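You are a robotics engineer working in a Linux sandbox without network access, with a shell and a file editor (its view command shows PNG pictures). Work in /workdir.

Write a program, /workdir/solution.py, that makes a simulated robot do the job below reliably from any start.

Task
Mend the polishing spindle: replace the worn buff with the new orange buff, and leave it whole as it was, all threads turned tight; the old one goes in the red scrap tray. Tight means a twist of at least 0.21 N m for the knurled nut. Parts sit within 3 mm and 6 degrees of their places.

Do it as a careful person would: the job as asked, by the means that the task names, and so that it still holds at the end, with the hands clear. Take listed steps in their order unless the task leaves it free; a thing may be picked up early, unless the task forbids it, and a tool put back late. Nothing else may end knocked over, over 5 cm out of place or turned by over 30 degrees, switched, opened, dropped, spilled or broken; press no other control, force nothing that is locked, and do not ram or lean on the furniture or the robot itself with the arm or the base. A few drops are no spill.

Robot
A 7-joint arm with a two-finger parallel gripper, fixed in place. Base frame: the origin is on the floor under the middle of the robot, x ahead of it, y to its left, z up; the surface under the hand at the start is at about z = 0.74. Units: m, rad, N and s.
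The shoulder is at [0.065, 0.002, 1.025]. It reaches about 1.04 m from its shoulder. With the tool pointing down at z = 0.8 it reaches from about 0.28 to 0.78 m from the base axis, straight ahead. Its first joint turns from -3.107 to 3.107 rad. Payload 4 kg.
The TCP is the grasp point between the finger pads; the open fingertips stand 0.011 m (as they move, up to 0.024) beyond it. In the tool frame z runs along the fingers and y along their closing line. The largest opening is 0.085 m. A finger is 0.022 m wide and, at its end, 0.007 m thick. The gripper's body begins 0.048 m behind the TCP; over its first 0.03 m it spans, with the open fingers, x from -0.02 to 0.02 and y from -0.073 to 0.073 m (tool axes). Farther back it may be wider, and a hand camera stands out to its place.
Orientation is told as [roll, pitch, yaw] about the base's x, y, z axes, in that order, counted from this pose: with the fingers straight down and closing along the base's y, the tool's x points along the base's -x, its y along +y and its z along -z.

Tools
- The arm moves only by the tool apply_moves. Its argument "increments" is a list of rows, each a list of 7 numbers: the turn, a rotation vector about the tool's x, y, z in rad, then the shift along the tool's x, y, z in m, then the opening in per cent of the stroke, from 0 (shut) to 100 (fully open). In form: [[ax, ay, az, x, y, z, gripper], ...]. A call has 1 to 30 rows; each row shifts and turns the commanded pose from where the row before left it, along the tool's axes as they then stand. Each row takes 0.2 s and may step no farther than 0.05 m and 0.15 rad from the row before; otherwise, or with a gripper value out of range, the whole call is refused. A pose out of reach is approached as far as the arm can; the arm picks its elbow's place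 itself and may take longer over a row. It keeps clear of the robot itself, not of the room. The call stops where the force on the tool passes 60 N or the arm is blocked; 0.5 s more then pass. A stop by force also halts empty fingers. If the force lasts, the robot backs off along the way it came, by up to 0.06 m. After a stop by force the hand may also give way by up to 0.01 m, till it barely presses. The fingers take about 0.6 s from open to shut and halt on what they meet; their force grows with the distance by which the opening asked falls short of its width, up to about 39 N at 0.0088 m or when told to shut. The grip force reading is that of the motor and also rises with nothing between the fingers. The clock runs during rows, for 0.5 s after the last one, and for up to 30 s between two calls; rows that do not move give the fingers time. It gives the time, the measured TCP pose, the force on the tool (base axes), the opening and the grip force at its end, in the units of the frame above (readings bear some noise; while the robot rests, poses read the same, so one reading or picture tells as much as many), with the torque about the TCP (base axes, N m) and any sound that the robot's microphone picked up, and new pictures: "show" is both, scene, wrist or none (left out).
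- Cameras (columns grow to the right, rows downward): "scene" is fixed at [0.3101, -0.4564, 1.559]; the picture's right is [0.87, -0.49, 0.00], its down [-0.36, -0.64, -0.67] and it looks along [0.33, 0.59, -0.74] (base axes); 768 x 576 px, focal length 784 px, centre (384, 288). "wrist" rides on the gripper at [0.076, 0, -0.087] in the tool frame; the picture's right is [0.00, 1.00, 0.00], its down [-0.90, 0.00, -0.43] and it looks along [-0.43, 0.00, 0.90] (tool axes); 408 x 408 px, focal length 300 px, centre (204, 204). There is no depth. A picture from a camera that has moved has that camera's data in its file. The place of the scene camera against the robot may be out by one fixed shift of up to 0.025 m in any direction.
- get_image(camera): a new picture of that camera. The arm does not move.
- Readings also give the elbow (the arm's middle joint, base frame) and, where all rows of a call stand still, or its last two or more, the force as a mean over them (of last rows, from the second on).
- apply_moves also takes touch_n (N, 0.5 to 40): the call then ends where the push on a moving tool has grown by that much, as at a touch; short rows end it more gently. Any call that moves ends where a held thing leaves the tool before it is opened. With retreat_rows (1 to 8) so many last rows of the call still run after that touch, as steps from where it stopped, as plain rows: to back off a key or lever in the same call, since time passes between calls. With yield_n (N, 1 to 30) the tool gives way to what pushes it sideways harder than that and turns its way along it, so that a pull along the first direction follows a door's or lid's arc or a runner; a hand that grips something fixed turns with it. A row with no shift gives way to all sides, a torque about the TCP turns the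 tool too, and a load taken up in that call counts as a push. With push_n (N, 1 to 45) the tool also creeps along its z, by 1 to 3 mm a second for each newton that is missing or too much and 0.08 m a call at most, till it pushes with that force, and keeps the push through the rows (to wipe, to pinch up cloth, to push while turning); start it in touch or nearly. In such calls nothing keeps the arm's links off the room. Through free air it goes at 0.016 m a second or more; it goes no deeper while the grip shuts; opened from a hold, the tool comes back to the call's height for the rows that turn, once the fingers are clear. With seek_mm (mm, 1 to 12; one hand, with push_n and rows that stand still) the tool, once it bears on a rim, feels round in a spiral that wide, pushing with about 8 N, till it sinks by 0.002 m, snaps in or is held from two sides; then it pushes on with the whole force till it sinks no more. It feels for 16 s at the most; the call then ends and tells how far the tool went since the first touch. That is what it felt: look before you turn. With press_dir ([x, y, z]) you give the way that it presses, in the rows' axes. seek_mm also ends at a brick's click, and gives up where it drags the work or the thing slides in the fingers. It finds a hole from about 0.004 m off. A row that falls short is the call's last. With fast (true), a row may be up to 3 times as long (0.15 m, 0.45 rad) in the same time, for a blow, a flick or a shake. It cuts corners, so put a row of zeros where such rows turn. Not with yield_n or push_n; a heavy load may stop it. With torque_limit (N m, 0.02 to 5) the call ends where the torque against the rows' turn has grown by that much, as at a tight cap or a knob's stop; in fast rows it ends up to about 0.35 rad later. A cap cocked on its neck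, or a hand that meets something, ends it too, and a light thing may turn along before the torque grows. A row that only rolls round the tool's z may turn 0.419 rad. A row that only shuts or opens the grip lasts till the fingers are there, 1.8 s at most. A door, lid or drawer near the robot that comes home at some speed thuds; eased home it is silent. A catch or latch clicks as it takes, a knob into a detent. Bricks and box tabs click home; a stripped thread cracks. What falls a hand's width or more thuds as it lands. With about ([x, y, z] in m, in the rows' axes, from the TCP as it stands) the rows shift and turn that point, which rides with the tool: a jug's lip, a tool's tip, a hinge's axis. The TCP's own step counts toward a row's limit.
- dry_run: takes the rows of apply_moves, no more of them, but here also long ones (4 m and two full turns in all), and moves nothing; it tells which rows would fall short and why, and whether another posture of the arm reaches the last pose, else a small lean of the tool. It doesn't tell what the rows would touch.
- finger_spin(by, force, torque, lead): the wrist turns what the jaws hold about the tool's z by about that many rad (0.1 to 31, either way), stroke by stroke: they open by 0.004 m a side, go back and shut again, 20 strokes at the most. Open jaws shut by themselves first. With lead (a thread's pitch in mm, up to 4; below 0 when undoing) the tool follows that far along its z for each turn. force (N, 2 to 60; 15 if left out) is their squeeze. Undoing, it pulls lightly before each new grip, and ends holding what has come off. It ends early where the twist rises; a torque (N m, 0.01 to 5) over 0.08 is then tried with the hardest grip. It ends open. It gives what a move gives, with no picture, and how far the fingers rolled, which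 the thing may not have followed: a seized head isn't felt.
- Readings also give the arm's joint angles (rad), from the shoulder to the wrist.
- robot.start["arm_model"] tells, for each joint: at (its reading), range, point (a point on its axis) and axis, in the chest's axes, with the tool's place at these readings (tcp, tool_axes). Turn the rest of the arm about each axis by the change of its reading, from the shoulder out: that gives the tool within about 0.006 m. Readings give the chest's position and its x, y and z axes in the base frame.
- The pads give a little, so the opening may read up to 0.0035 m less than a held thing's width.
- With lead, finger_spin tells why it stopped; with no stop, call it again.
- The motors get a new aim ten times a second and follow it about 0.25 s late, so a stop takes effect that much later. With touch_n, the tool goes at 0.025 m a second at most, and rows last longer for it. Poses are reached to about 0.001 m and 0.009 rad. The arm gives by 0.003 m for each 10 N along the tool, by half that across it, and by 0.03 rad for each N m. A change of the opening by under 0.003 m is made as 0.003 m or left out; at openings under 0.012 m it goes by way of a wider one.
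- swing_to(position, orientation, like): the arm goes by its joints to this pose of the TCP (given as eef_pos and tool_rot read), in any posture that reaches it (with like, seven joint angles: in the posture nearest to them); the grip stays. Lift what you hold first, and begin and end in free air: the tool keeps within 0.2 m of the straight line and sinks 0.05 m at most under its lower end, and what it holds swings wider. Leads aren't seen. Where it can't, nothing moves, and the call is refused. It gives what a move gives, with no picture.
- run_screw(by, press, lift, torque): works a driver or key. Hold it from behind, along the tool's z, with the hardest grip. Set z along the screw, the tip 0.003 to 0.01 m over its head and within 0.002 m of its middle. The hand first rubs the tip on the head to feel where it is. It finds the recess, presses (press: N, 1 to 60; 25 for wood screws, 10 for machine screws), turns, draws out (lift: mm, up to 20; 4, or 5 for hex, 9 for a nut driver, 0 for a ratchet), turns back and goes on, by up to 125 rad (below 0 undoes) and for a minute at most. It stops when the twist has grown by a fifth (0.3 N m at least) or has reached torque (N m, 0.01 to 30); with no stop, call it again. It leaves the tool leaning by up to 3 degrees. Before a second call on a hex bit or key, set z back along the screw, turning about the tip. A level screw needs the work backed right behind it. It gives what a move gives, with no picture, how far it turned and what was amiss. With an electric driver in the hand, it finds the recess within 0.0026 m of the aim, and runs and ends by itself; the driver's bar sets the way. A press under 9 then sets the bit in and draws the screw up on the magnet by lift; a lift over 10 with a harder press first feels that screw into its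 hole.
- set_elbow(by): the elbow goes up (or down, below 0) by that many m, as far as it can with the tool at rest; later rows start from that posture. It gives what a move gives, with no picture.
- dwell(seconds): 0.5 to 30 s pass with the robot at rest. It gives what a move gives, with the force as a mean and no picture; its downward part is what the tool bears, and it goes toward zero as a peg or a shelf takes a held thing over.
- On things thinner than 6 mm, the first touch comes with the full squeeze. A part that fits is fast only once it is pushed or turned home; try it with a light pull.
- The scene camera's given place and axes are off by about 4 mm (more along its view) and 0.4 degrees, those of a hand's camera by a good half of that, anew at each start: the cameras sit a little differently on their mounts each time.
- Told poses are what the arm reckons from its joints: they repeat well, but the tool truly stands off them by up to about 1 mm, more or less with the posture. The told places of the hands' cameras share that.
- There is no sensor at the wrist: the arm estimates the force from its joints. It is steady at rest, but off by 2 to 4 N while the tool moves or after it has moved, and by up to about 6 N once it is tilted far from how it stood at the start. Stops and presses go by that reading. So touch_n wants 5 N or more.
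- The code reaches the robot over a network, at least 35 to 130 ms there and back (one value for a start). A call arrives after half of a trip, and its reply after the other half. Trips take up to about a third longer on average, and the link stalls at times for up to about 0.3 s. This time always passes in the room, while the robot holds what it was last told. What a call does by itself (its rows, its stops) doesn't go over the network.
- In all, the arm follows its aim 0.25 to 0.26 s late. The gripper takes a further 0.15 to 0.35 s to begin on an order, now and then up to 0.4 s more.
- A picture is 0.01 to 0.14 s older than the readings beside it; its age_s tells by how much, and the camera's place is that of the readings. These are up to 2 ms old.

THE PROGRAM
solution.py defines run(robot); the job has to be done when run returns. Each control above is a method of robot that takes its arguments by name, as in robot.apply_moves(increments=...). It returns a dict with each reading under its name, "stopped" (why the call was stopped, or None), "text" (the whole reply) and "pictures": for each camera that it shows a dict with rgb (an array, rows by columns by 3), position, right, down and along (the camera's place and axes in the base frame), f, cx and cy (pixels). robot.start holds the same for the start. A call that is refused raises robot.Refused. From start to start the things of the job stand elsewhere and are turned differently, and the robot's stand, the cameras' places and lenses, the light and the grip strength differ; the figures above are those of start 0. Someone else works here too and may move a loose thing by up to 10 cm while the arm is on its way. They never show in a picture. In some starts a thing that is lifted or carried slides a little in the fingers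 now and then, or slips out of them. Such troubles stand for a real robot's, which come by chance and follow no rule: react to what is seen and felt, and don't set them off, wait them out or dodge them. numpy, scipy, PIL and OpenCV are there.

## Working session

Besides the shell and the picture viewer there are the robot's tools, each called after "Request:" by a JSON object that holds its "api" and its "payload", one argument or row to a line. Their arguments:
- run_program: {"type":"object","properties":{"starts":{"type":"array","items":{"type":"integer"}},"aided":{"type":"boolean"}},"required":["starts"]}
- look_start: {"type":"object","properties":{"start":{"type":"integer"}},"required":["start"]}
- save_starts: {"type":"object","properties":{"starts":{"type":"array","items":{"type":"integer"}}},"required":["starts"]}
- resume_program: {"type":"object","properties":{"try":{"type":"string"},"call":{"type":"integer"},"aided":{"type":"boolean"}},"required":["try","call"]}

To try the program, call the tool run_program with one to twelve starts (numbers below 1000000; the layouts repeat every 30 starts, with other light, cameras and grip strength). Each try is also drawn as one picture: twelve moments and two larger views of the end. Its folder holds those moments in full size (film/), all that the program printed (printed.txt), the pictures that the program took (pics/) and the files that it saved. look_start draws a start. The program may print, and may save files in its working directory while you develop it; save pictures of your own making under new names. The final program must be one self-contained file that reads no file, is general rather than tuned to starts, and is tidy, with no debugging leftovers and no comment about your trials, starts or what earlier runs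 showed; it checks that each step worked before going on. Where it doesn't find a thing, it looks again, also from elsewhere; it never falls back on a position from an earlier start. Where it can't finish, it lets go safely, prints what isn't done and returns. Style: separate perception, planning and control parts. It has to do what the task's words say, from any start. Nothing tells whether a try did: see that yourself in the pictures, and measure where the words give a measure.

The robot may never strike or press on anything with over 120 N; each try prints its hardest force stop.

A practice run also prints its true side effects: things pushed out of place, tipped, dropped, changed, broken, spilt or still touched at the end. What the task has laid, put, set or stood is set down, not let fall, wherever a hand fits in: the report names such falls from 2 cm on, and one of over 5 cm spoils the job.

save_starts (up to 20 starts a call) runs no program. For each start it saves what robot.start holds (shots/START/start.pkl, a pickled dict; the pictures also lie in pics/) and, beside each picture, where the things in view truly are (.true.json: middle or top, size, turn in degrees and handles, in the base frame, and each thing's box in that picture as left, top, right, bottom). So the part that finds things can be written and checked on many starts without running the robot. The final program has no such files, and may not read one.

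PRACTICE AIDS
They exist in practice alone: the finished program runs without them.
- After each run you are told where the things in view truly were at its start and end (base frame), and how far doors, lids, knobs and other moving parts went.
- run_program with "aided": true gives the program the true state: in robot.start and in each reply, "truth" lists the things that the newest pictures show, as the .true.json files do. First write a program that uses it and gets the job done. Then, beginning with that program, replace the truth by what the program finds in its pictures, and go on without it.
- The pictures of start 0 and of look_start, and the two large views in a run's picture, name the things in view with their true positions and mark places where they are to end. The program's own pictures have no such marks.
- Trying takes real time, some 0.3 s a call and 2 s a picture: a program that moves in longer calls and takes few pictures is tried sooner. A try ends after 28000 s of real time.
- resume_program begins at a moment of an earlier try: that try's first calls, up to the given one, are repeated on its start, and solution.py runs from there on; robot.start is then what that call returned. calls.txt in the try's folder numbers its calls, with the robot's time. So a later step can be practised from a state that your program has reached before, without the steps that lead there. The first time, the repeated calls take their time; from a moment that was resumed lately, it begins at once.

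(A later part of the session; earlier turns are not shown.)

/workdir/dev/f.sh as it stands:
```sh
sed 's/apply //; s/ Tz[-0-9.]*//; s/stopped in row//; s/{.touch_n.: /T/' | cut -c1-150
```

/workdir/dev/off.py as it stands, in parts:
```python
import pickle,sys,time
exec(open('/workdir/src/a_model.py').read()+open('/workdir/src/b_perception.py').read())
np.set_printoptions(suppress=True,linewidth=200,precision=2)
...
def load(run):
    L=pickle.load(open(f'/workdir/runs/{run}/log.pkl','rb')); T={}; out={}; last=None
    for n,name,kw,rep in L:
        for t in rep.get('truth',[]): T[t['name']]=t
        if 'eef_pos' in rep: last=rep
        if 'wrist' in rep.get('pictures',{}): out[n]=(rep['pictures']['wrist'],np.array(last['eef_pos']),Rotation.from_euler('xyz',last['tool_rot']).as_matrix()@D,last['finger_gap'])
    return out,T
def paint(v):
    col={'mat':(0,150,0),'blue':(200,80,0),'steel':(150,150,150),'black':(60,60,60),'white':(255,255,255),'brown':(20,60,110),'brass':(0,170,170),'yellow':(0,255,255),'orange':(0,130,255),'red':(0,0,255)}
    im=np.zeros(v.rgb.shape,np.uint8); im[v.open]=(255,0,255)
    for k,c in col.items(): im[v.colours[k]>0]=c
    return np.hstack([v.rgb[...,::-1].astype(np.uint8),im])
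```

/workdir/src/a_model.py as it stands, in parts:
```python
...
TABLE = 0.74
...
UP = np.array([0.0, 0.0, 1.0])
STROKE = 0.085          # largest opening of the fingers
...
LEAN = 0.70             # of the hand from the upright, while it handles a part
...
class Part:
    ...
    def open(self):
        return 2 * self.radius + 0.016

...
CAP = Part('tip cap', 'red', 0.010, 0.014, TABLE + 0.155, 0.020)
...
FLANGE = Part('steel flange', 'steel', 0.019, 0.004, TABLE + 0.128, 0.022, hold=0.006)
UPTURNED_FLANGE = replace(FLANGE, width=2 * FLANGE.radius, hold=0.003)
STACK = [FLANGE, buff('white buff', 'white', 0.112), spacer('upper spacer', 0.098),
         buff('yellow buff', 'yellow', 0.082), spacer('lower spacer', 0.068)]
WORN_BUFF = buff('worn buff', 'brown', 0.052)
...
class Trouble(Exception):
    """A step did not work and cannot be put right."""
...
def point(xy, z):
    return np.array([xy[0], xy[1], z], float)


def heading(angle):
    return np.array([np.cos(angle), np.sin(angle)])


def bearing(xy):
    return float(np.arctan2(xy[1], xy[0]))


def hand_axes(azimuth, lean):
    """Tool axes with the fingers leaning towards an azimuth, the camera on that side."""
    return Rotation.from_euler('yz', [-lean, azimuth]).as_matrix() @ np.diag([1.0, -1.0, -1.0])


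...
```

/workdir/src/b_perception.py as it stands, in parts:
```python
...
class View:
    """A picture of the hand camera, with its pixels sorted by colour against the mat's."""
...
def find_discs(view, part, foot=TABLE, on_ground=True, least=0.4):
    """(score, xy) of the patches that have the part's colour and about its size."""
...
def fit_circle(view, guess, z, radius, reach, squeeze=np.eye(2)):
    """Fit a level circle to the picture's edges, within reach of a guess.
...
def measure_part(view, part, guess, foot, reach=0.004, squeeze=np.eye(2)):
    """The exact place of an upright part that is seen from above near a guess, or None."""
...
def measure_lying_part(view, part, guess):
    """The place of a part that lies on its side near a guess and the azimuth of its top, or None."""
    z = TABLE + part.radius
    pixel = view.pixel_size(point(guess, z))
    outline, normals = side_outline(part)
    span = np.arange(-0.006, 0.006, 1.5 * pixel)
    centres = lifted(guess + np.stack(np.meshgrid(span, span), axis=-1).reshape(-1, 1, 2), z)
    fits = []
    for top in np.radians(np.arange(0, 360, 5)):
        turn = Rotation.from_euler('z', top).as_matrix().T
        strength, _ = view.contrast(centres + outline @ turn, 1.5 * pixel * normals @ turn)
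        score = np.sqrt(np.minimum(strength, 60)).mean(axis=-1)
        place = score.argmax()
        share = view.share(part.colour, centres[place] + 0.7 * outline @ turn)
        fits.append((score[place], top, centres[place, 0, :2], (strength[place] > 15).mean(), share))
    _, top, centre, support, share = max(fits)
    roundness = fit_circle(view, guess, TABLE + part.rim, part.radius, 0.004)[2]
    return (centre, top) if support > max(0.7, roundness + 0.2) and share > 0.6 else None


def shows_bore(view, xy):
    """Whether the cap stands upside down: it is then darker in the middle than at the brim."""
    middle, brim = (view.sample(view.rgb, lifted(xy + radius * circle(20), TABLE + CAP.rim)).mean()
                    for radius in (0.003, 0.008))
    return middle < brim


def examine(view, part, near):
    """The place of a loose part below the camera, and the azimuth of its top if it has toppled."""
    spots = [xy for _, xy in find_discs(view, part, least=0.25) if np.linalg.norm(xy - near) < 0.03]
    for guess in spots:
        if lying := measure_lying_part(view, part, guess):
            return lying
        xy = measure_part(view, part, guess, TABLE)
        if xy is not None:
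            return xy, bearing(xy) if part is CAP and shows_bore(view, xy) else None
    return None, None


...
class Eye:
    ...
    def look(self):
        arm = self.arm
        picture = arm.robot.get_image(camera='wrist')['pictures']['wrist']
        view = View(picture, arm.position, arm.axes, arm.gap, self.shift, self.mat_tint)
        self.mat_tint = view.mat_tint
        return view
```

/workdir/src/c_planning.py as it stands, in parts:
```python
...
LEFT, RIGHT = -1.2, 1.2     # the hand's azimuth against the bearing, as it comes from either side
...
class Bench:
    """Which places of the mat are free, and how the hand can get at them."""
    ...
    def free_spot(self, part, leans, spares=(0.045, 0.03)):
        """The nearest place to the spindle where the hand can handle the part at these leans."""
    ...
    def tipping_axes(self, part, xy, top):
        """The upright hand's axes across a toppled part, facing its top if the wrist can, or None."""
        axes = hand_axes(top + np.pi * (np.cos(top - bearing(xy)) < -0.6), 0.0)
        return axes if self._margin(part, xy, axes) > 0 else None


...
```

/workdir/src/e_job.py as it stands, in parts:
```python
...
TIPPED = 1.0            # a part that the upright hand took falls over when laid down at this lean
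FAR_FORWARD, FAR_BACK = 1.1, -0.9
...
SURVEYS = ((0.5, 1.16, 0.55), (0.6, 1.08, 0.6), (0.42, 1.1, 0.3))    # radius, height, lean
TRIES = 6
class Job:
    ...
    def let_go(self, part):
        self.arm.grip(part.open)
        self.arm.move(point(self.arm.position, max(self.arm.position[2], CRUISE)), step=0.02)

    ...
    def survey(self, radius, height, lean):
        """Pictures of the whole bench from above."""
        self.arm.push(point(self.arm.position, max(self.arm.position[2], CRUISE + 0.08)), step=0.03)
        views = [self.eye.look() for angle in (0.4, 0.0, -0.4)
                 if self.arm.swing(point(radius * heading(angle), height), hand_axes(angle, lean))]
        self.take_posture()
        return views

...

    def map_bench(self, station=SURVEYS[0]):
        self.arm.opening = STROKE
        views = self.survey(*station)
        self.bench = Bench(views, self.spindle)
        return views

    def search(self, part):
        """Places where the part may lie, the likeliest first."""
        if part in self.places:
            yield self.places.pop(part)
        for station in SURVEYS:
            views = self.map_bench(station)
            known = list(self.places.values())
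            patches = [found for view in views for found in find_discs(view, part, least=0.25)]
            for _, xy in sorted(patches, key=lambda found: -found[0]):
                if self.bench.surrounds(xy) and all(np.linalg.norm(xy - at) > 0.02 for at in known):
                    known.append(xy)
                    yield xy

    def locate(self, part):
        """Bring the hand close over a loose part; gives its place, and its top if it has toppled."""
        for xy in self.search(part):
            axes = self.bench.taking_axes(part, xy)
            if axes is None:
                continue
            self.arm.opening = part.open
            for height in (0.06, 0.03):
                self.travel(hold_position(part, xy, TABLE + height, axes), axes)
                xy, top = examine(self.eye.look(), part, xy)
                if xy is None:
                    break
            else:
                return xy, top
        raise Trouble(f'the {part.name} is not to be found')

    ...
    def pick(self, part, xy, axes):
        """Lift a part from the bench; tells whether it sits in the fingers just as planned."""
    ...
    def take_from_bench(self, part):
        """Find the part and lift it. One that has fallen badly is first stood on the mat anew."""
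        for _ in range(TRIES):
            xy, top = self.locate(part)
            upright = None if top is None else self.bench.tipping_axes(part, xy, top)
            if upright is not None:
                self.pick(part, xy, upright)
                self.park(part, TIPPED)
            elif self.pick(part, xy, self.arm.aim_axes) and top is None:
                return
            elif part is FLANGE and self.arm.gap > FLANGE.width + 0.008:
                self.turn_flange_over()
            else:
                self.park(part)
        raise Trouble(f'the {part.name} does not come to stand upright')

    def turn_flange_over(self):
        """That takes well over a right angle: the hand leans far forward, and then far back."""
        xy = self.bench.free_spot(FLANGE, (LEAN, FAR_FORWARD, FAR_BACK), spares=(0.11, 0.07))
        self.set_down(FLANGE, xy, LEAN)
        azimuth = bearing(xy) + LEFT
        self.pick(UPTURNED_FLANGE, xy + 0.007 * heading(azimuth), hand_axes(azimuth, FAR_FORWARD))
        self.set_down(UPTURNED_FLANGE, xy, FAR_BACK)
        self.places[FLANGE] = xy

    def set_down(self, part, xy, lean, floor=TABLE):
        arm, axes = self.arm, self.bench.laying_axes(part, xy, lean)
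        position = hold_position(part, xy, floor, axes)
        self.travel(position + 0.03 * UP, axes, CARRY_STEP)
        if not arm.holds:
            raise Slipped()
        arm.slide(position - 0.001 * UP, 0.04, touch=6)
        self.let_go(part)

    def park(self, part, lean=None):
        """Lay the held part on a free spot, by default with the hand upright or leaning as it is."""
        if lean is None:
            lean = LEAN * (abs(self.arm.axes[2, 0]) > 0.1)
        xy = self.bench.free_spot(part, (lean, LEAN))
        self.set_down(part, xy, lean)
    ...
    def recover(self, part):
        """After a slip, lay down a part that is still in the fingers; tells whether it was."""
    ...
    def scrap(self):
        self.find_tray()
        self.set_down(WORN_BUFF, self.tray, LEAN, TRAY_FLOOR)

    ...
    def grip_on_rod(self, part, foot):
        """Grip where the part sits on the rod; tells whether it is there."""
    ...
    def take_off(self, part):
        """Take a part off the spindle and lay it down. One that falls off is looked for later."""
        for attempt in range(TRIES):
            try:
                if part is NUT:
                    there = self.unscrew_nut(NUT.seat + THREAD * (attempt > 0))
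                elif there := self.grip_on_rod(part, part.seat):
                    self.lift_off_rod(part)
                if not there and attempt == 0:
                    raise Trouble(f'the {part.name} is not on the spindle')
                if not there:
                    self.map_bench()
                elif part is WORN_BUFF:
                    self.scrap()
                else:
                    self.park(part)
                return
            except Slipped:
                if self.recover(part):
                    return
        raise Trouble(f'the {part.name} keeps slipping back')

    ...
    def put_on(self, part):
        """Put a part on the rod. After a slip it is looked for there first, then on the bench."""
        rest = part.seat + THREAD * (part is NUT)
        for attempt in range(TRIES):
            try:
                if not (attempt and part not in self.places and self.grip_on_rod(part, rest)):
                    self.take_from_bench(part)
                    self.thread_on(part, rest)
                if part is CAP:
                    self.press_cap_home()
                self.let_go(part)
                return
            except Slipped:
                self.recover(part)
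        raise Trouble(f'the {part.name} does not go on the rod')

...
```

```bash
cd /workdir; cp -r src dev/src_before_043; python3 - <<'EOF'
import re
def sub(path, old, new):
    s = open(path).read(); assert s.count(old) == 1, (path, old, s.count(old)); open(path, 'w').write(s.replace(old, new))
B='src/b_perception.py'; E='src/e_job.py'; C='src/c_planning.py'
sub(B, '''    """The place of a part that lies on its side near a guess and the azimuth of its top, or None."""''',
       '''    """The place of a part that lies on its side near a guess and where its top points, or None."""''')
sub(B, '''    return (centre, top) if support > max(0.7, roundness + 0.2) and share > 0.6 else None
''', '''    if support > max(0.7, roundness + 0.2) and share > 0.6:
        return centre, point(heading(top), 0.0)
    return None
''')
sub(B, '''    """The place of a loose part below the camera, and the azimuth of its top if it has toppled."""''',
       '''    """The place of a loose part below the camera, and the direction in which its top points."""''')
sub(B, '''        xy = measure_part(view, part, guess, TABLE)
        if xy is not None:
            return xy, bearing(xy) if part is CAP and shows_bore(view, xy) else None
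''', '''        for foot in TABLE + np.array([0.0, 0.008, 0.016]):      # it may rest on another part
            xy = measure_part(view, part, guess, foot)
            if xy is not None:
                return xy, -UP if part is CAP and shows_bore(view, xy) else UP
''')
sub(C, '''        axes = hand_axes(top + np.pi * (np.cos(top - bearing(xy)) < -0.6), 0.0)
''', '''        axes = hand_axes(bearing(-top if top[:2] @ heading(bearing(xy)) < -0.6 else top), 0.0)
''')
sub(E, '''gives its place, and its top if it has toppled."""''', '''gives its place and where its top points."""''')
sub(E, '''        """Find the part and lift it. One that has fallen badly is first stood on the mat anew."""
        for _ in range(TRIES):
            xy, top = self.locate(part)
            upright = None if top is None else self.bench.tipping_axes(part, xy, top)
            if upright is not None:
                self.pick(part, xy, upright)
                self.park(part, TIPPED)
            elif self.pick(part, xy, self.arm.aim_axes) and top is None:
                return
            elif part is FLANGE and self.arm.gap > FLANGE.width + 0.008:
                self.turn_flange_over()
            else:
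                self.park(part)
        raise Trouble(f'the {part.name} does not come to stand upright')

    def turn_flange_over(self):
        """That takes well over a right angle: the hand leans far forward, and then far back."""
        xy = self.bench.free_spot(FLANGE, (LEAN, FAR_FORWARD, FAR_BACK), spares=(0.11, 0.07))
        self.set_down(FLANGE, xy, LEAN)
        azimuth = bearing(xy) + LEFT
        self.pick(UPTURNED_FLANGE, xy + 0.007 * heading(azimuth), hand_axes(azimuth, FAR_FORWARD))
        self.set_down(UPTURNED_FLANGE, xy, FAR_BACK)
        self.places[FLANGE] = xy
''', '''        """Find the part and lift it. One that has strayed may lie askew, and is stood anew first."""
        for _ in range(TRIES):
            expected = self.places.get(part)
            xy, top = self.locate(part)
            strayed = expected is None or np.linalg.norm(xy - expected) > 0.015
            across = self.bench.tipping_axes(part, xy, top) if top[2] == 0 else None
            if across is not None:
                self.pick(part, xy, across)
                self.park(part, TIPPED)
            elif self.pick(part, xy, self.arm.aim_axes) and top[2] > 0 and not strayed:
                return
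            elif top[2] < 0 or (part is FLANGE and self.arm.gap > FLANGE.width + 0.008):
                self.turn_over(part)
            else:
                self.park(part)
        raise Trouble(f'the {part.name} does not come to stand upright')

    def turn_over(self, part):
        """That takes well over a right angle: the hand leans far forward, and then far back."""
        xy = self.bench.free_spot(part, (LEAN, FAR_FORWARD, FAR_BACK), spares=(0.11, 0.07))
        self.set_down(part, xy, LEAN)
        upturned = replace(part, width=2 * part.radius, hold=0.003)
        azimuth = bearing(xy) + LEFT
        self.pick(upturned, xy + 0.007 * heading(azimuth), hand_axes(azimuth, FAR_FORWARD))
        self.set_down(upturned, xy, FAR_BACK)
        self.places[part] = xy
''')
sub('src/a_model.py', '''UPTURNED_FLANGE = replace(FLANGE, width=2 * FLANGE.radius, hold=0.003)
''', '')
sub(E, '''        """Take a part off the spindle and lay it down. One that falls off is looked for later."""''',
       '''        """Take a part off the spindle and lay it down, fetching it if it falls on the way."""''')
sub(E, '''                if not there:
                    self.map_bench()
                elif part is WORN_BUFF:
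                    self.scrap()
                else:
                    self.park(part)
                return
''', '''                if part is not WORN_BUFF:
                    if not there:
                        self.take_from_bench(part)
                    self.park(part)
                elif there:
                    self.scrap()
                return
''')
sub(E, '''        """Put a part on the rod. After a slip it is looked for there first, then on the bench."""''',
       '''        """Put a part on the rod. Unless it is then seen there, it is felt for, and else fetched."""''')
sub(E, '''                if not (attempt and part not in self.places and self.grip_on_rod(part, rest)):
''', '''                felt = attempt and part not in self.places and self.grip_on_rod(part, rest)
                if not felt:
''')
sub(E, '''                self.let_go(part)
                return
            except Slipped:
                self.recover(part)
        raise Trouble(f'the {part.name} does not go on the rod')
''', '''                self.let_go(part)
                if felt or measure_part(self.eye.look(), part, self.spindle, rest) is not None:
                    return
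            except Slipped:
                self.recover(part)
        raise Trouble(f'the {part.name} does not go on the rod')
''')
sub(E, '''    def map_bench(self, station=SURVEYS[0]):
        self.arm.opening = STROKE
        views = self.survey(*station)
        self.bench = Bench(views, self.spindle)
        return views

''', '')
sub(E, '''            views = self.map_bench(station)
''', '''            self.arm.opening = STROKE
            views = self.survey(*station)
            self.bench = Bench(views, self.spindle)
''')
EOF
./mk.sh t8; cat dev/off.py dev/o4.py; grep -n "yellow\|DROPPED" runs/042_start27/trace.txt | grep -v '^[0-9]*:#' | head -20; tail -60 runs/042_start27/trace.txt | sh dev/f.sh | grep -v swing | head -50
```

```text
import pickle,sys,time
exec(open('/workdir/src/a_model.py').read()+open('/workdir/src/b_perception.py').read())
np.set_printoptions(suppress=True,linewidth=200,precision=2)
D=np.diag([-1.,1,-1])
def load(run):
    L=pickle.load(open(f'/workdir/runs/{run}/log.pkl','rb')); T={}; out={}; last=None
    for n,name,kw,rep in L:
        for t in rep.get('truth',[]): T[t['name']]=t
        if 'eef_pos' in rep: last=rep
        if 'wrist' in rep.get('pictures',{}): out[n]=(rep['pictures']['wrist'],np.array(last['eef_pos']),Rotation.from_euler('xyz',last['tool_rot']).as_matrix()@D,last['finger_gap'])
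    return out,T
def paint(v):
    col={'mat':(0,150,0),'blue':(200,80,0),'steel':(150,150,150),'black':(60,60,60),'white':(255,255,255),'brown':(20,60,110),'brass':(0,170,170),'yellow':(0,255,255),'orange':(0,130,255),'red':(0,0,255)}
    im=np.zeros(v.rgb.shape,np.uint8); im[v.open]=(255,0,255)
    for k,c in col.items(): im[v.colours[k]>0]=c
    return np.hstack([v.rgb[...,::-1].astype(np.uint8),im])
exec(open('/workdir/dev/off.py').read())
import glob,re,collections
parts={p.name:p for p in [CAP,NUT,*STACK,WORN_BUFF,NEW_BUFF]}
res=collections.defaultdict(list); ratios=[]
for d in sorted(glob.glob('/workdir/runs/02[5689]_start*')):
    run=d.split('/')[-1]; P,T=load(run); L=open(d+'/trace.txt').read().split('\n')
    n0=min(P); tint=View(*P[n0],np.zeros(3)).mat_tint
    for i,l in enumerate(L):
        m=re.match(r'>> look_for (.*) \[\s*(\S+)\s+(\S+?)\s*\]',l)
        if not m or not L[i+2].startswith('<< look_for'): continue
        n=int(re.match(r'#(\d+)',L[i-1])[1])+1; part=parts[m[1]]; near=np.array([float(m[2]),float(m[3])])
        for k in (n,n+2):
            if k not in P: continue
            v=View(*P[k],np.array([0,0,-0.004]),tint); xy,top=examine(v,part,near)
            res[part.name].append('ok' if xy is not None and top is None else 'none' if xy is None else 'top')
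            if res[part.name][-1]!='ok': print(run,k,part.name,xy,top)
            if part is CAP and xy is not None:
                a,b=(v.sample(v.rgb, lifted(xy + r * circle(20), TABLE + CAP.rim)).mean() for r in (0.003, 0.008)); ratios.append(round(a/b,2))
print({k:dict(collections.Counter(v)) for k,v in res.items()}); print(sorted(ratios))
P,T=load('031_start19'); tint=View(*P[min(P)],np.zeros(3)).mat_tint
for k,near in ((11,(.495,.137)),(13,(.495,.137)),(29,(.488,-.112)),(31,(.488,-.112)),(47,(.494,-.101)),(49,(.494,-.101))):
    v=View(*P[k],np.zeros(3),tint); xy,top=examine(v,CAP,np.array(near)); a,b=(v.sample(v.rgb, lifted(xy + r * circle(20), TABLE + CAP.rim)).mean() for r in (0.003, 0.008)); print(k,xy*1e3,top,a/b)
P,T=load('029_start12'); tint=View(*P[min(P)],np.zeros(3)).mat_tint
print(examine(View(*P[418],np.zeros(3),tint),STACK[2],np.array([.608,.166])))
111:!! DROPPED knurled nut
209:!! DROPPED upper spacer
232:>> take_off yellow buff
233:>> grip_on_rod yellow buff 0.822
249:>> lift_off_rod yellow buff
260:>> park yellow buff
261:>> set_down yellow buff [0.366 0.174] 0.7
265:>> let_go yellow buff
338:!! DROPPED worn buff
508:>> put_on yellow buff
509:>> take_from_bench yellow buff
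510:>> locate yellow buff
519:>> pick yellow buff [0.367  0.1736] 
527:>> thread_on yellow buff 0.822
531:!! DROPPED yellow buff
532:>> recover yellow buff
534:>> let_go yellow buff
538:>> grip_on_rod yellow buff 0.822
555:>> take_from_bench yellow buff
556:>> locate yellow buff
#412 t665 n3  p[0.5437, 0.0173, 0.906] F[-1.6, 1.0, 0.7] g67.8/0.1 yellow[0.468, 0.067, 0.762] t38
#413 t667 n1  p[0.5423, 0.0167, 0.9057] F[-5.0, 0.1, 1.4] g9.6/38.6 yellow[0.468, 0.067, 0.762] t38
#414 t669 n1  p[0.5437, 0.0167, 0.906] F[-2.1, 0.6, -0.4] g67.8/0.1 yellow[0.468, 0.067, 0.762] t38
#415 t669 n1  p[0.5409, 0.0159, 0.9058] F[-2.5, 1.1, 0.0] g67.8/0.1 yellow[0.468, 0.067, 0.762] t38
#416 t671 n1  p[0.5424, 0.0165, 0.9052] F[0.9, 1.2, -0.1] g9.6/39.4 yellow[0.468, 0.067, 0.762] t38
#417 t673 n1  p[0.5409, 0.0156, 0.9059] F[-3.2, 0.8, -0.6] g67.8/0.1 yellow[0.468, 0.067, 0.762] t38
#418 t676 n13 T9} p[0.5423, 0.016, 0.8574] F[-2.8, 1.0, 1.2] g67.8/0.0 yellow[0.468, 0.067, 0.762] t38
#419 t677 n2 T9} p[0.5431, 0.0147, 0.8506] F[-2.8, 1.9, 1.6] g67.8/0.0 yellow[0.468, 0.067, 0.762] t38
#420 t678 n2 T9} p[0.543, 0.0146, 0.8453] F[-2.0, 1.6, 1.6] g67.8/0.0 yellow[0.468, 0.067, 0.762] t38
#421 t679 n2 T9} p[0.5439, 0.0138, 0.8394] F[-2.6, 1.8, 1.9] g67.8/0.1 yellow[0.468, 0.067, 0.762] t38
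#422 t680 n1  p[0.5439, 0.0139, 0.8394] F[-2.6, 1.6, 1.8] g48.0/0.1 yellow[0.468, 0.067, 0.762] t38
#423 t681 n1  p[0.5439, 0.0139, 0.8394] F[-2.7, 1.6, 1.8] g48.0/0.1 yellow[0.468, 0.067, 0.762] t38
#424 t682 n1  p[0.5439, 0.0139, 0.8394] F[-2.6, 1.6, 1.9] g67.8/0.0 yellow[0.468, 0.067, 0.762] t38
<< grip_on_rod False
>> take_from_bench yellow buff
>> locate yellow buff
>> map_bench (0.5, 1.16, 0.55)
#425 t685 n7  p[0.5433, 0.0148, 1.0431] F[-2.5, -0.2, 1.0] g84.8/0.0 yellow[0.468, 0.067, 0.762] t38
>> take_posture
#433 t702 n9  p[0.4632, 0.0646, 0.9644] F[-2.1, 0.4, 0.5] g67.8/0.0 yellow[0.468, 0.067, 0.762] t38
#434 t704 n4  p[0.4637, 0.0659, 0.8249] F[-2.2, -0.2, 2.8] g67.8/0.1 yellow[0.468, 0.067, 0.762] t38
   fit r26.0 z0.756 at [0.4692 0.0666] moved [1.2 0.6] r27.09 s0.46
   fit r26.0 z0.756 at [0.4692 0.0666] moved [1.2 0.6] r27.09 s0.46
#436 t705 n1  p[0.4673, 0.0705, 0.7939] F[-2.6, 0.0, 1.9] g67.8/0.1 yellow[0.468, 0.067, 0.762] t38
   fit r26.0 z0.756 at [0.4697 0.065 ] moved [ 1.7 -1. ] r26.27 s0.38
   fit r26.0 z0.756 at [0.4697 0.065 ] moved [ 1.7 -1. ] r26.27 s0.38
>> map_bench (0.6, 1.08, 0.6)
#438 t708 n9  p[0.4672, 0.0704, 1.0444] F[-2.0, 0.0, 1.0] g84.8/0.1 yellow[0.468, 0.067, 0.762] t38
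>> take_posture
#446 t725 n10  p[0.4619, 0.0657, 0.9641] F[-2.9, -0.3, 1.9] g67.8/0.0 yellow[0.468, 0.067, 0.762] t38
#447 t727 n4  p[0.462, 0.066, 0.8248] F[-2.9, -0.7, 0.9] g67.8/0.2 yellow[0.468, 0.067, 0.762] t38
   fit r26.0 z0.756 at [0.4693 0.0666] moved [1.3 0.6] r27.07 s0.51
   fit r26.0 z0.756 at [0.4693 0.0666] moved [1.3 0.6] r27.07 s0.51
#449 t728 n1  p[0.4678, 0.071, 0.7948] F[-2.0, 0.6, 1.0] g67.8/0.1 yellow[0.468, 0.067, 0.762] t38
   fit r26.0 z0.756 at [0.4695 0.065 ] moved [ 1.5 -1. ] r26.31 s0.41
   fit r26.0 z0.756 at [0.4695 0.065 ] moved [ 1.5 -1. ] r26.31 s0.41
>> map_bench (0.42, 1.1, 0.3)
#451 t731 n9  p[0.468, 0.0712, 1.0449] F[-2.1, 0.7, 2.1] g84.8/0.0 yellow[0.468, 0.067, 0.762] t38
>> take_posture
#459 t747 n8  p[0.4648, 0.0655, 0.964] F[-2.4, 0.2, 0.7] g67.8/0.2 yellow[0.468, 0.067, 0.762] t38
#460 t749 n4  p[0.4657, 0.0657, 0.8246] F[-4.6, 1.6, 1.4] g67.8/0.0 yellow[0.468, 0.067, 0.762] t38
   fit r26.0 z0.756 at [0.4688 0.0668] moved [0.8 0.8] r27.07 s0.44
#462 t750 n1  p[0.4654, 0.0702, 0.7939] F[-4.6, 1.4, 0.8] g67.8/0.0 yellow[0.468, 0.067, 0.762] t38
   fit r26.0 z0.756 at [0.47   0.0638] moved [ 2.  -2.2] r25.82 s0.44
   fit r26.0 z0.756 at [0.47   0.0638] moved [ 2.  -2.2] r25.82 s0.44
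>> clear_hands
#464 t751 n1  p[0.4655, 0.07, 0.7943] F[-4.8, 1.2, 1.2] g84.8/0.1 yellow[0.468, 0.067, 0.762] t38
#465 t753 n6  p[0.4655, 0.0689, 1.0142] F[-2.7, 1.3, 0.8] g84.8/0.0 yellow[0.468, 0.067, 0.762] t38
```

```bash
cd /workdir; cat > dev/o5.py <<'EOF'
exec(open('/workdir/dev/off.py').read())
P,T=load('042_start27'); tint=View(*P[min(P)],np.zeros(3)).mat_tint
ims=[]
for k in (435,437,448,450,461,463):
    v=View(*P[k],np.zeros(3),tint); print(k,find_discs(v,STACK[3],least=0.25),examine(v,STACK[3],np.array([.468,.067])),[np.round(fit_circle(v,np.array([.468,.067]),TABLE+.016+h,.026,.004)[1:],4) for h in (0,.008,.016)])
    if k<440: ims.append(paint(v))
cv2.imwrite('dev/v.png',np.vstack(ims))
EOF
python3 dev/o5.py
```

```text
435 [(0.5359323620796204, array([0.47, 0.07]))] (array([0.47, 0.07]), array([0., 0., 1.])) [array([0.03, 0.47]), array([0.03, 0.47]), array([0.02, 0.49])]
437 [(0.5191593766212463, array([0.47, 0.07]))] (array([0.47, 0.07]), array([-1.  , -0.09,  0.  ])) [array([0.03, 0.46]), array([0.03, 0.47]), array([0.03, 0.48])]
448 [(0.5222726464271545, array([0.47, 0.07]))] (array([0.47, 0.07]), array([0., 0., 1.])) [array([0.03, 0.5 ]), array([0.03, 0.5 ]), array([0.02, 0.48])]
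450 [(0.5183501839637756, array([0.47, 0.07]))] (array([0.47, 0.07]), array([0., 0., 1.])) [array([0.03, 0.4 ]), array([0.03, 0.52]), array([0.03, 0.52])]
461 [(0.5211133360862732, array([0.47, 0.07]))] (array([0.47, 0.07]), array([0., 0., 1.])) [array([0.03, 0.39]), array([0.03, 0.52]), array([0.03, 0.56])]
463 [(0.5148894786834717, array([0.47, 0.07]))] (array([0.47, 0.06]), array([0., 0., 1.])) [array([0.03, 0.43]), array([0.03, 0.34]), array([0.02, 0.49])]
```

View /workdir/dev/v.png

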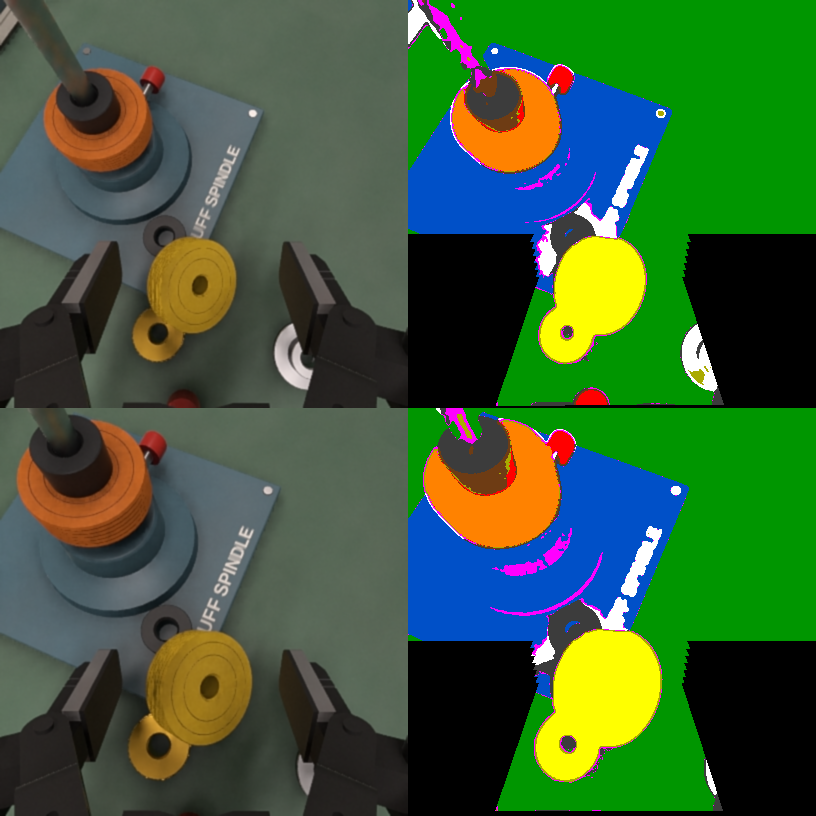

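Request:
{"api": "run_program", "payload": {
  "starts": [14,27,2,7,11,18],
  "aided": true
}}

```text
start 14: the program ran to its end; ended at 172 s after 113 calls; force stops 0; side effects: none; picture: runs/043_start14/film.png
truly, at the start (base frame, m): new orange buff middle [0.74, -0.1, 0.748], turned -12.0 degrees; yellow buff middle [0.645, 0.06, 0.83], turned -90.0 degrees; white buff middle [0.645, 0.06, 0.86], turned -90.0 degrees; steel flange middle [0.645, 0.06, 0.874], turned -90.0 degrees; knurled nut middle [0.645, 0.06, 0.887], turned -90.0 degrees; red tip cap middle [0.645, 0.06, 0.905], turned -90.0 degrees; worn buff middle [0.645, 0.06, 0.8], turned -90.0 degrees; red scrap tray top [0.705, 0.28, 0.744], turned -90.0 degrees
truly, at the end (base frame, m): new orange buff middle [0.74, -0.1, 0.748], turned -12.0 degrees; yellow buff middle [0.645, 0.06, 0.83], turned -90.0 degrees; white buff middle [0.645, 0.06, 0.86], turned -90.0 degrees; steel flange middle [0.645, 0.06, 0.874], turned -90.0 degrees; knurled nut middle [0.645, 0.06, 0.887], turned -90.0 degrees; red tip cap middle [0.416, 0.151, 0.75], turned -103.0 degrees; worn buff middle [0.645, 0.06, 0.8], turned -90.0 degrees; red scrap tray top [0.705, 0.28, 0.744], turned -90.0 degrees; leaflet middle [0.947, 0.019, 0.873], turned -83.0 degrees; scrap tray middle [0.705, 0.28, 0.754], turned -90.0 degrees
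Stopped: the tip cap is not to be found. Not done: take off the tip cap; take off the knurled nut; take off the steel flange; take off the white buff; take off the upper spacer; take off the yellow buff; take off the lower spacer; take off the worn buff; put the worn buff in the tray; put on the new buff; put on the lower spacer; put on the yellow buff; put on the upper spacer; put on the white buff; put on the steel flange; put on the knurled nut; tighten the nut; put on the tip cap; check that the worn buff is still in the tray

start 27: the program ran to its end; ended at 1332 s after 767 calls; force stops 0; side effects: none; picture: runs/043_start27/film.png
truly, at the start (base frame, m): new orange buff middle [0.611, -0.143, 0.748], turned 177.0 degrees; yellow buff middle [0.545, 0.01, 0.83], turned -90.0 degrees; white buff middle [0.545, 0.01, 0.86], turned -90.0 degrees; steel flange middle [0.545, 0.01, 0.874], turned -90.0 degrees; knurled nut middle [0.545, 0.01, 0.887], turned -90.0 degrees; red tip cap middle [0.545, 0.01, 0.905], turned -90.0 degrees; worn buff middle [0.545, 0.01, 0.8], turned -90.0 degrees; red scrap tray top [0.605, 0.23, 0.744], turned -90.0 degrees
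truly, at the end (base frame, m): new orange buff middle [0.545, 0.01, 0.8], turned -169.0 degrees; yellow buff middle [0.545, 0.01, 0.83], turned -62.0 degrees; white buff middle [0.545, 0.01, 0.86], turned -83.0 degrees; steel flange middle [0.545, 0.01, 0.874], turned -89.0 degrees; knurled nut middle [0.545, 0.01, 0.887], turned -174.0 degrees; red tip cap middle [0.545, 0.01, 0.905], turned -88.0 degrees; worn buff middle [0.603, 0.232, 0.752], turned -129.0 degrees; red scrap tray top [0.605, 0.23, 0.744], turned -90.0 degrees; scrap tray middle [0.605, 0.23, 0.754], turned -90.0 degrees; leaflet middle [0.776, 0.043, 0.873], turned -90.0 degrees; orange bung middle [0.725, 0.635, 0.756], turned -90.0 degrees

start 2: the program ran to its end; ended at 1641 s after 1003 calls; force stops 0; side effects: buff cap on the floor; picture: runs/043_start2/film.png
truly, at the start (base frame, m): new orange buff middle [0.695, -0.182, 0.748], turned -40.0 degrees; yellow buff middle [0.695, -0.04, 0.83], turned -90.0 degrees; white buff middle [0.695, -0.04, 0.86], turned -90.0 degrees; steel flange middle [0.695, -0.04, 0.874], turned -90.0 degrees; knurled nut middle [0.695, -0.04, 0.887], turned -90.0 degrees; red tip cap middle [0.695, -0.04, 0.905], turned -90.0 degrees; worn buff middle [0.695, -0.04, 0.8], turned -90.0 degrees; red scrap tray top [0.755, 0.18, 0.744], turned -90.0 degrees
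truly, at the end (base frame, m): new orange buff middle [0.695, -0.04, 0.8], turned 175.0 degrees; yellow buff middle [0.695, -0.04, 0.83], turned -177.0 degrees; white buff middle [0.695, -0.04, 0.86], turned -111.0 degrees; steel flange middle [0.695, -0.04, 0.874], turned -85.0 degrees; knurled nut middle [0.695, -0.04, 0.887], turned 148.0 degrees; worn buff middle [0.757, 0.181, 0.752], turned -122.0 degrees; red scrap tray top [0.757, 0.179, 0.744], turned -89.0 degrees; scrap tray middle [0.757, 0.179, 0.754], turned -89.0 degrees
Stopped: the tip cap is not to be found. Not done: put on the tip cap; check that the worn buff is still in the tray

start 7: the program ran to its end; ended at 557 s after 339 calls; force stops 0; side effects: buff worn was dropped, not set down; picture: runs/043_start7/film.png
truly, at the start (base frame, m): new orange buff middle [0.579, -0.125, 0.748], turned -155.0 degrees; yellow buff middle [0.595, 0.01, 0.83], turned -90.0 degrees; white buff middle [0.595, 0.01, 0.86], turned -90.0 degrees; steel flange middle [0.595, 0.01, 0.874], turned -90.0 degrees; knurled nut middle [0.595, 0.01, 0.887], turned -90.0 degrees; red tip cap middle [0.595, 0.01, 0.905], turned -90.0 degrees; worn buff middle [0.595, 0.01, 0.8], turned -90.0 degrees; red scrap tray top [0.655, 0.23, 0.744], turned -90.0 degrees
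truly, at the end (base frame, m): new orange buff middle [0.579, -0.125, 0.748], turned -155.0 degrees; black spacer middle [0.445, 0.285, 0.747], turned -72.0 degrees; yellow buff middle [0.428, -0.01, 0.748], turned -92.0 degrees; white buff middle [0.492, 0.214, 0.748], turned -68.0 degrees; steel flange middle [0.42, 0.142, 0.746], turned -72.0 degrees; knurled nut middle [0.461, 0.07, 0.746], turned -136.0 degrees; red tip cap middle [0.493, 0.133, 0.749], turned -76.0 degrees; worn buff middle [0.54, 0.363, 0.748], turned -68.0 degrees; red scrap tray top [0.655, 0.23, 0.744], turned -90.0 degrees; leaflet middle [0.826, -0.115, 0.873], turned -89.0 degrees; scrap tray middle [0.655, 0.23, 0.754], turned -90.0 degrees
Stopped: the worn buff is not to be found. Not done: put the worn buff in the tray; put on the new buff; put on the lower spacer; put on the yellow buff; put on the upper spacer; put on the white buff; put on the steel flange; put on the knurled nut; tighten the nut; put on the tip cap; check that the worn buff is still in the tray

start 11: the program ran to its end; ended at 208 s after 146 calls; force stops 0; side effects: buff cap on the floor; picture: runs/043_start11/film.png
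truly, at the start (base frame, m): new orange buff middle [0.709, -0.217, 0.748], turned 103.0 degrees; yellow buff middle [0.645, -0.09, 0.83], turned -90.0 degrees; white buff middle [0.645, -0.09, 0.86], turned -90.0 degrees; steel flange middle [0.645, -0.09, 0.874], turned -90.0 degrees; knurled nut middle [0.645, -0.09, 0.887], turned -90.0 degrees; red tip cap middle [0.645, -0.09, 0.905], turned -90.0 degrees; worn buff middle [0.645, -0.09, 0.8], turned -90.0 degrees; red scrap tray top [0.705, 0.13, 0.744], turned -90.0 degrees
truly, at the end (base frame, m): new orange buff middle [0.709, -0.217, 0.748], turned 103.0 degrees; yellow buff middle [0.645, -0.09, 0.83], turned -90.0 degrees; white buff middle [0.645, -0.09, 0.86], turned -90.0 degrees; steel flange middle [0.645, -0.09, 0.874], turned -90.0 degrees; knurled nut middle [0.645, -0.09, 0.887], turned -90.0 degrees; worn buff middle [0.645, -0.09, 0.8], turned -90.0 degrees; red scrap tray top [0.705, 0.13, 0.744], turned -90.0 degrees; scrap tray middle [0.705, 0.13, 0.754], turned -90.0 degrees; leaflet middle [0.906, -0.07, 0.873], turned -92.0 degrees
Stopped: the tip cap is not to be found. Not done: take off the tip cap; take off the knurled nut; take off the steel flange; take off the white buff; take off the upper spacer; take off the yellow buff; take off the lower spacer; take off the worn buff; put the worn buff in the tray; put on the new buff; put on the lower spacer; put on the yellow buff; put on the upper spacer; put on the white buff; put on the steel flange; put on the knurled nut; tighten the nut; put on the tip cap; check that the worn buff is still in the tray

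start 18: the program ran to its end; ended at 1179 s after 683 calls; force stops 0; side effects: none; picture: runs/043_start18/film.png
truly, at the start (base frame, m): new orange buff middle [0.668, -0.219, 0.748], turned -139.0 degrees; yellow buff middle [0.545, -0.04, 0.83], turned -90.0 degrees; white buff middle [0.545, -0.04, 0.86], turned -90.0 degrees; steel flange middle [0.545, -0.04, 0.874], turned -90.0 degrees; knurled nut middle [0.545, -0.04, 0.887], turned -90.0 degrees; red tip cap middle [0.545, -0.04, 0.905], turned -90.0 degrees; worn buff middle [0.545, -0.04, 0.8], turned -90.0 degrees; red scrap tray top [0.605, 0.18, 0.744], turned -90.0 degrees
truly, at the end (base frame, m): new orange buff middle [0.545, -0.04, 0.8], turned -123.0 degrees; yellow buff middle [0.545, -0.04, 0.83], turned -88.0 degrees; white buff middle [0.545, -0.04, 0.86], turned -89.0 degrees; steel flange middle [0.545, -0.04, 0.874], turned -102.0 degrees; knurled nut middle [0.545, -0.04, 0.887], turned 166.0 degrees; red tip cap middle [0.545, -0.04, 0.905], turned -89.0 degrees; worn buff middle [0.605, 0.182, 0.752], turned -67.0 degrees; red scrap tray top [0.605, 0.18, 0.744], turned -90.0 degrees; scrap tray middle [0.605, 0.18, 0.754], turned -90.0 degrees
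```

```bash
cd /workdir; cat dev/drops.py; python3 dev/drops.py 2>&1 | tail -40; tail -70 runs/043_start14/trace.txt | sh dev/f.sh | grep -v swing | head -50
```

```text
import re,glob,sys,collections
R=collections.defaultdict(list)
for d in sorted(sum([glob.glob(f'/workdir/runs/{a}_start*') for a in sys.argv[1:]],[])):
    L=open(d+'/trace.txt').read().split('\n'); cur=None
    for i,l in enumerate(L):
        m=re.match(r'>> thread_on (.*?buff)',l)
        if m: cur=m[1]; F=[]
        if l.startswith('>> recover'): cur=None
        if cur and "'touch_n': 9" in l: f=eval(re.search(r'F(\[.*?\])',l)[1]); F.append((f[0]**2+f[1]**2)**.5)
        if cur and l.startswith('>> let_go'):
            z=lambda l: float(re.search(r', ([0-9.]+)\] t\d+$',l)[1])
            a=L[i-1]
            try: R[cur].append('%s:%.0f/%.0f'%(d.split('start')[1],(z(a)-z(L[i+1]))*1e3,max(F[2:])))
            except TypeError: pass
            cur=None
for k,v in R.items(): print(k,' '.join(v))
#74 t117 n8  p[0.752, 0.2321, 0.9638] F[0.5, 0.3, -2.2] g36.3/0.0 red ti[0.416, 0.151, 0.75] t90
#75 t119 n4  p[0.7526, 0.2321, 0.8276] F[0.3, -1.2, -0.8] g36.3/0.1 red ti[0.416, 0.151, 0.75] t90
   fit r10.0 z0.754 at [0.7465 0.2265] moved [-3.5  2.5] r10.08 s0.33
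   fit r10.0 z0.754 at [0.7465 0.2265] moved [-3.5  2.5] r10.08 s0.33
   fit r10.0 z0.762 at [0.7465 0.2276] moved [-3.5  3.6] r10.51 s0.37
   fit r10.0 z0.770 at [0.7468 0.2278] moved [-3.2  3.8] r10.05 s0.37
#77 t120 n4  p[0.7525, 0.2319, 0.9642] F[-1.2, -0.4, 0.1] g36.3/0.0 red ti[0.416, 0.151, 0.75] t90
#78 t122 n3  p[0.7516, 0.3407, 0.9632] F[0.6, 0.5, -0.4] g36.3/0.1 red ti[0.416, 0.151, 0.75] t90
#79 t124 n4  p[0.7521, 0.3408, 0.8277] F[-0.7, 2.6, -0.7] g36.3/0.1 red ti[0.416, 0.151, 0.75] t90
   fit r10.0 z0.754 at [0.7464 0.3323] moved [-3.6 -1.7] r10.19 s0.48
   fit r10.0 z0.754 at [0.7464 0.3323] moved [-3.6 -1.7] r10.19 s0.48
#81 t125 n1  p[0.7415, 0.3363, 0.8001] F[0.1, 0.1, 0.4] g36.3/0.1 red ti[0.416, 0.151, 0.75] t90
   fit r10.0 z0.754 at [0.7495 0.3344] moved [-2.5  0.4] r10.69 s0.39
   fit r10.0 z0.754 at [0.7495 0.3344] moved [-2.5  0.4] r10.69 s0.39
   fit r10.0 z0.762 at [0.7488 0.3343] moved [-3.2  0.3] r10.51 s0.37
   fit r10.0 z0.770 at [0.7484 0.3344] moved [-3.6  0.4] r9.94 s0.36
   fit r10.0 z0.754 at [0.7509 0.3111] moved [-5.1 -2.9] r10.05 s0.21
   fit r10.0 z0.754 at [0.7509 0.3111] moved [-5.1 -2.9] r10.05 s0.21
   fit r10.0 z0.762 at [0.7498 0.3112] moved [-6.2 -2.8] r10.33 s0.29
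   fit r10.0 z0.770 at [0.7522 0.3101] moved [-3.8 -3.9] r9.65 s0.26
#83 t128 n5  p[0.7408, 0.3371, 0.962] F[-0.3, 0.7, -1.6] g36.3/0.0 red ti[0.416, 0.151, 0.75] t90
#84 t129 n3  p[0.6561, 0.3445, 0.9646] F[0.8, 0.6, -0.9] g36.3/0.0 red ti[0.416, 0.151, 0.75] t90
#85 t131 n4  p[0.6566, 0.3442, 0.8266] F[0.2, 1.2, -0.5] g36.3/0.1 red ti[0.416, 0.151, 0.75] t90
   fit r10.0 z0.754 at [0.6601 0.3344] moved [2.1 0.4] r10.21 s0.38
   fit r10.0 z0.754 at [0.6601 0.3344] moved [2.1 0.4] r10.21 s0.38
   fit r10.0 z0.762 at [0.66   0.3348] moved [2.  0.8] r9.74 s0.40
   fit r10.0 z0.770 at [0.6608 0.3332] moved [ 2.8 -0.8] r11.30 s0.42
#87 t134 n4  p[0.6569, 0.344, 0.9634] F[0.0, -0.2, -1.4] g36.3/0.1 red ti[0.416, 0.151, 0.75] t90
#88 t135 n3  p[0.658, 0.2321, 0.9645] F[0.9, 0.9, 1.1] g36.3/0.0 red ti[0.416, 0.151, 0.75] t90
#89 t136 n4  p[0.6571, 0.2313, 0.8272] F[0.5, 0.5, 1.0] g36.3/0.0 red ti[0.416, 0.151, 0.75] t90
   fit r10.0 z0.754 at [0.6615 0.226 ] moved [3.5 2. ] r9.23 s0.23
   fit r10.0 z0.754 at [0.6615 0.226 ] moved [3.5 2. ] r9.23 s0.23
   fit r10.0 z0.762 at [0.6636 0.229 ] moved [5.6 5. ] r12.04 s0.37
   fit r10.0 z0.770 at [0.6635 0.2293] moved [5.5 5.3] r11.70 s0.37
#91 t138 n4  p[0.6577, 0.2307, 0.964] F[0.1, -0.1, -0.1] g36.3/0.0 red ti[0.416, 0.151, 0.75] t90
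#92 t140 n2  p[0.6528, 0.2946, 0.9641] F[1.5, -0.9, -0.1] g36.3/0.0 red ti[0.416, 0.151, 0.75] t90
#93 t141 n4  p[0.6538, 0.2941, 0.8284] F[-0.6, 0.0, 1.1] g36.3/0.1 red ti[0.416, 0.151, 0.75] t90
   fit r10.0 z0.754 at [0.6603 0.3192] moved [4.3 3.2] r11.31 s0.31
   fit r10.0 z0.754 at [0.6603 0.3192] moved [4.3 3.2] r11.31 s0.31
   fit r10.0 z0.762 at [0.6593 0.3188] moved [3.3 2.8] r10.09 s0.37
   fit r10.0 z0.770 at [0.6592 0.3177] moved [3.2 1.7] r9.67 s0.33
#95 t143 n4  p[0.6533, 0.294, 0.9633] F[1.5, -0.5, 0.9] g36.3/0.1 red ti[0.416, 0.151, 0.75] t90
#96 t145 n3  p[0.7519, 0.3089, 0.9647] F[-0.5, 0.5, 0.1] g36.3/0.0 red ti[0.416, 0.151, 0.75] t90
#97 t147 n4  p[0.7507, 0.3085, 0.827] F[-2.0, -0.2, -0.9] g36.3/0.1 red ti[0.416, 0.151, 0.75] t90
   fit r10.0 z0.754 at [0.7501 0.2898] moved [-1.9 -2.2] r10.53 s0.25
   fit r10.0 z0.754 at [0.7501 0.2898] moved [-1.9 -2.2] r10.53 s0.25
   fit r10.0 z0.762 at [0.7501 0.2878] moved [-1.9 -4.2] r9.98 s0.36
   fit r10.0 z0.770 at [0.7503 0.2888] moved [-1.7 -3.2] r9.38 s0.33
   fit r10.0 z0.754 at [0.7505 0.3162] moved [-1.5  2.2] r9.83 s0.20
   fit r10.0 z0.754 at [0.7505 0.3162] moved [-1.5  2.2] r9.83 s0.20
```

```bash
cd /workdir; tail -70 runs/043_start7/trace.txt | sh dev/f.sh | grep -v swing | head -50
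```

```text
#282 t465 n2 T20} p[0.5945, 0.0141, 0.935] F[-1.0, -1.9, -0.7] g48.4/1.6 worn b[0.595, 0.01, 0.925] t0
#283 t466 n2  p[0.5941, 0.0143, 0.9637] F[0.0, -2.0, -0.3] g48.4/2.0 worn b[0.595, 0.01, 0.954] t0
>> scrap
>> find_tray
>> tray_views
<< tray_views <generator object Job.tray_views at 0x7f4622039d40>
#284 t470 n14  p[0.5574, 0.346, 1.0034] F[-1.4, -3.0, 0.1] g48.4/2.3 worn b[0.56, 0.342, 0.994] t0
#286 t470 n1  p[0.5574, 0.346, 1.0033] F[-1.4, -3.1, 0.2] g48.8/2.3 worn b[0.56, 0.342, 0.993] t0
#287 t473 n11  p[0.5324, 0.3753, 0.9641] F[-1.4, -2.1, 1.2] g85.2/0.1 heard: thud | worn b[0.54, 0.363, 0.748] t0
!! DROPPED worn buff
>> recover worn buff
#288 t474 n1  p[0.5324, 0.3753, 0.9641] F[-1.4, -2.2, 1.2] g43.9/0.0 worn b[0.54, 0.363, 0.748] t0
>> let_go worn buff
#289 t476 n1  p[0.5324, 0.3752, 0.9641] F[-1.4, -2.0, 1.3] g68.0/0.1 worn b[0.54, 0.363, 0.748] t0
#290 t476 n1  p[0.5324, 0.3753, 0.9641] F[-1.4, -2.1, 1.1] g68.0/0.2 worn b[0.54, 0.363, 0.748] t0
<< recover False
>> grip_on_rod worn buff 0.792
#291 t479 n10  p[0.5936, 0.0131, 0.9641] F[-1.1, -1.3, -0.5] g68.0/0.0 worn b[0.54, 0.363, 0.748] t0
>> feel_rod
#292 t480 n3  p[0.5951, 0.0174, 0.9057] F[-0.7, -1.7, 2.0] g68.0/0.1 worn b[0.54, 0.363, 0.748] t0
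#293 t482 n1  p[0.5933, 0.0169, 0.9058] F[-3.1, -1.6, 2.8] g9.6/38.6 worn b[0.54, 0.363, 0.748] t0
#294 t484 n1  p[0.5942, 0.0172, 0.9062] F[-0.4, -1.6, 1.5] g68.0/0.1 worn b[0.54, 0.363, 0.748] t0
#295 t484 n1  p[0.5919, 0.0161, 0.9058] F[-0.2, -1.7, 1.3] g68.0/0.0 worn b[0.54, 0.363, 0.748] t0
#296 t486 n1  p[0.5933, 0.0167, 0.9061] F[1.8, 0.1, 1.3] g9.6/39.1 worn b[0.54, 0.363, 0.748] t0
#297 t487 n1  p[0.5913, 0.0161, 0.9058] F[-0.7, -2.0, 0.9] g68.0/0.0 worn b[0.54, 0.363, 0.748] t0
#298 t492 n20 T9} p[0.5933, 0.0156, 0.8276] F[-0.4, -2.5, -0.3] g68.0/0.0 worn b[0.54, 0.363, 0.748] t0
#299 t493 n2 T9} p[0.5948, 0.0151, 0.8212] F[-1.5, -2.5, -0.2] g68.0/0.1 worn b[0.54, 0.363, 0.748] t0
#300 t494 n2 T9} p[0.5938, 0.0151, 0.8157] F[-1.3, -2.9, 0.9] g68.0/0.1 worn b[0.54, 0.363, 0.748] t0
#301 t494 n2 T9} p[0.5938, 0.0146, 0.8093] F[-1.6, -2.5, 0.8] g68.0/0.0 worn b[0.54, 0.363, 0.748] t0
#302 t496 n1  p[0.5938, 0.0146, 0.8093] F[-1.6, -2.5, 1.0] g47.6/0.1 worn b[0.54, 0.363, 0.748] t0
#303 t496 n1  p[0.5938, 0.0146, 0.8093] F[-1.5, -2.5, 0.8] g47.6/0.0 worn b[0.54, 0.363, 0.748] t0
#304 t497 n1  p[0.5938, 0.0146, 0.8093] F[-1.7, -2.4, 0.8] g68.0/0.1 worn b[0.54, 0.363, 0.748] t0
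<< grip_on_rod False
>> see_to_scrap
>> find_tray
>> tray_views
<< tray_views <generator object Job.tray_views at 0x7f4622039d40>
#305 t499 n7  p[0.594, 0.016, 0.965] F[-1.7, -2.6, 1.0] g68.0/0.1 worn b[0.54, 0.363, 0.748] t0
#306 t503 n14  p[0.5573, 0.3459, 1.0033] F[-1.0, -2.9, 0.8] g67.6/0.0 worn b[0.54, 0.363, 0.748] t0
>> take_from_bench worn buff
>> locate worn buff
#308 t504 n2  p[0.5574, 0.3461, 1.0444] F[-0.4, -2.5, 0.5] g85.2/0.0 worn b[0.54, 0.363, 0.748] t0
>> take_posture
#316 t520 n13  p[0.5429, 0.3274, 0.9635] F[3.5, 0.0, -2.6] g68.4/0.1 worn b[0.54, 0.363, 0.748] t0
#317 t521 n4  p[0.5434, 0.3274, 0.8245] F[2.4, -0.2, -1.7] g68.4/0.1 worn b[0.54, 0.363, 0.748] t0
#319 t524 n8  p[0.5429, 0.3273, 1.0445] F[2.7, 0.9, -1.7] g85.2/0.2 worn b[0.54, 0.363, 0.748] t0
>> take_posture
#327 t541 n8  p[0.6358, 0.2649, 0.964] F[-1.6, -2.9, 0.7] g68.4/0.1 worn b[0.54, 0.363, 0.748] t0
#328 t542 n4  p[0.6362, 0.2657, 0.8242] F[-0.9, -3.9, 1.2] g68.4/0.0 worn b[0.54, 0.363, 0.748] t0
   fit r26.0 z0.756 at [0.6288 0.262 ] moved [-5.2  0. ] r26.32 s0.08
```

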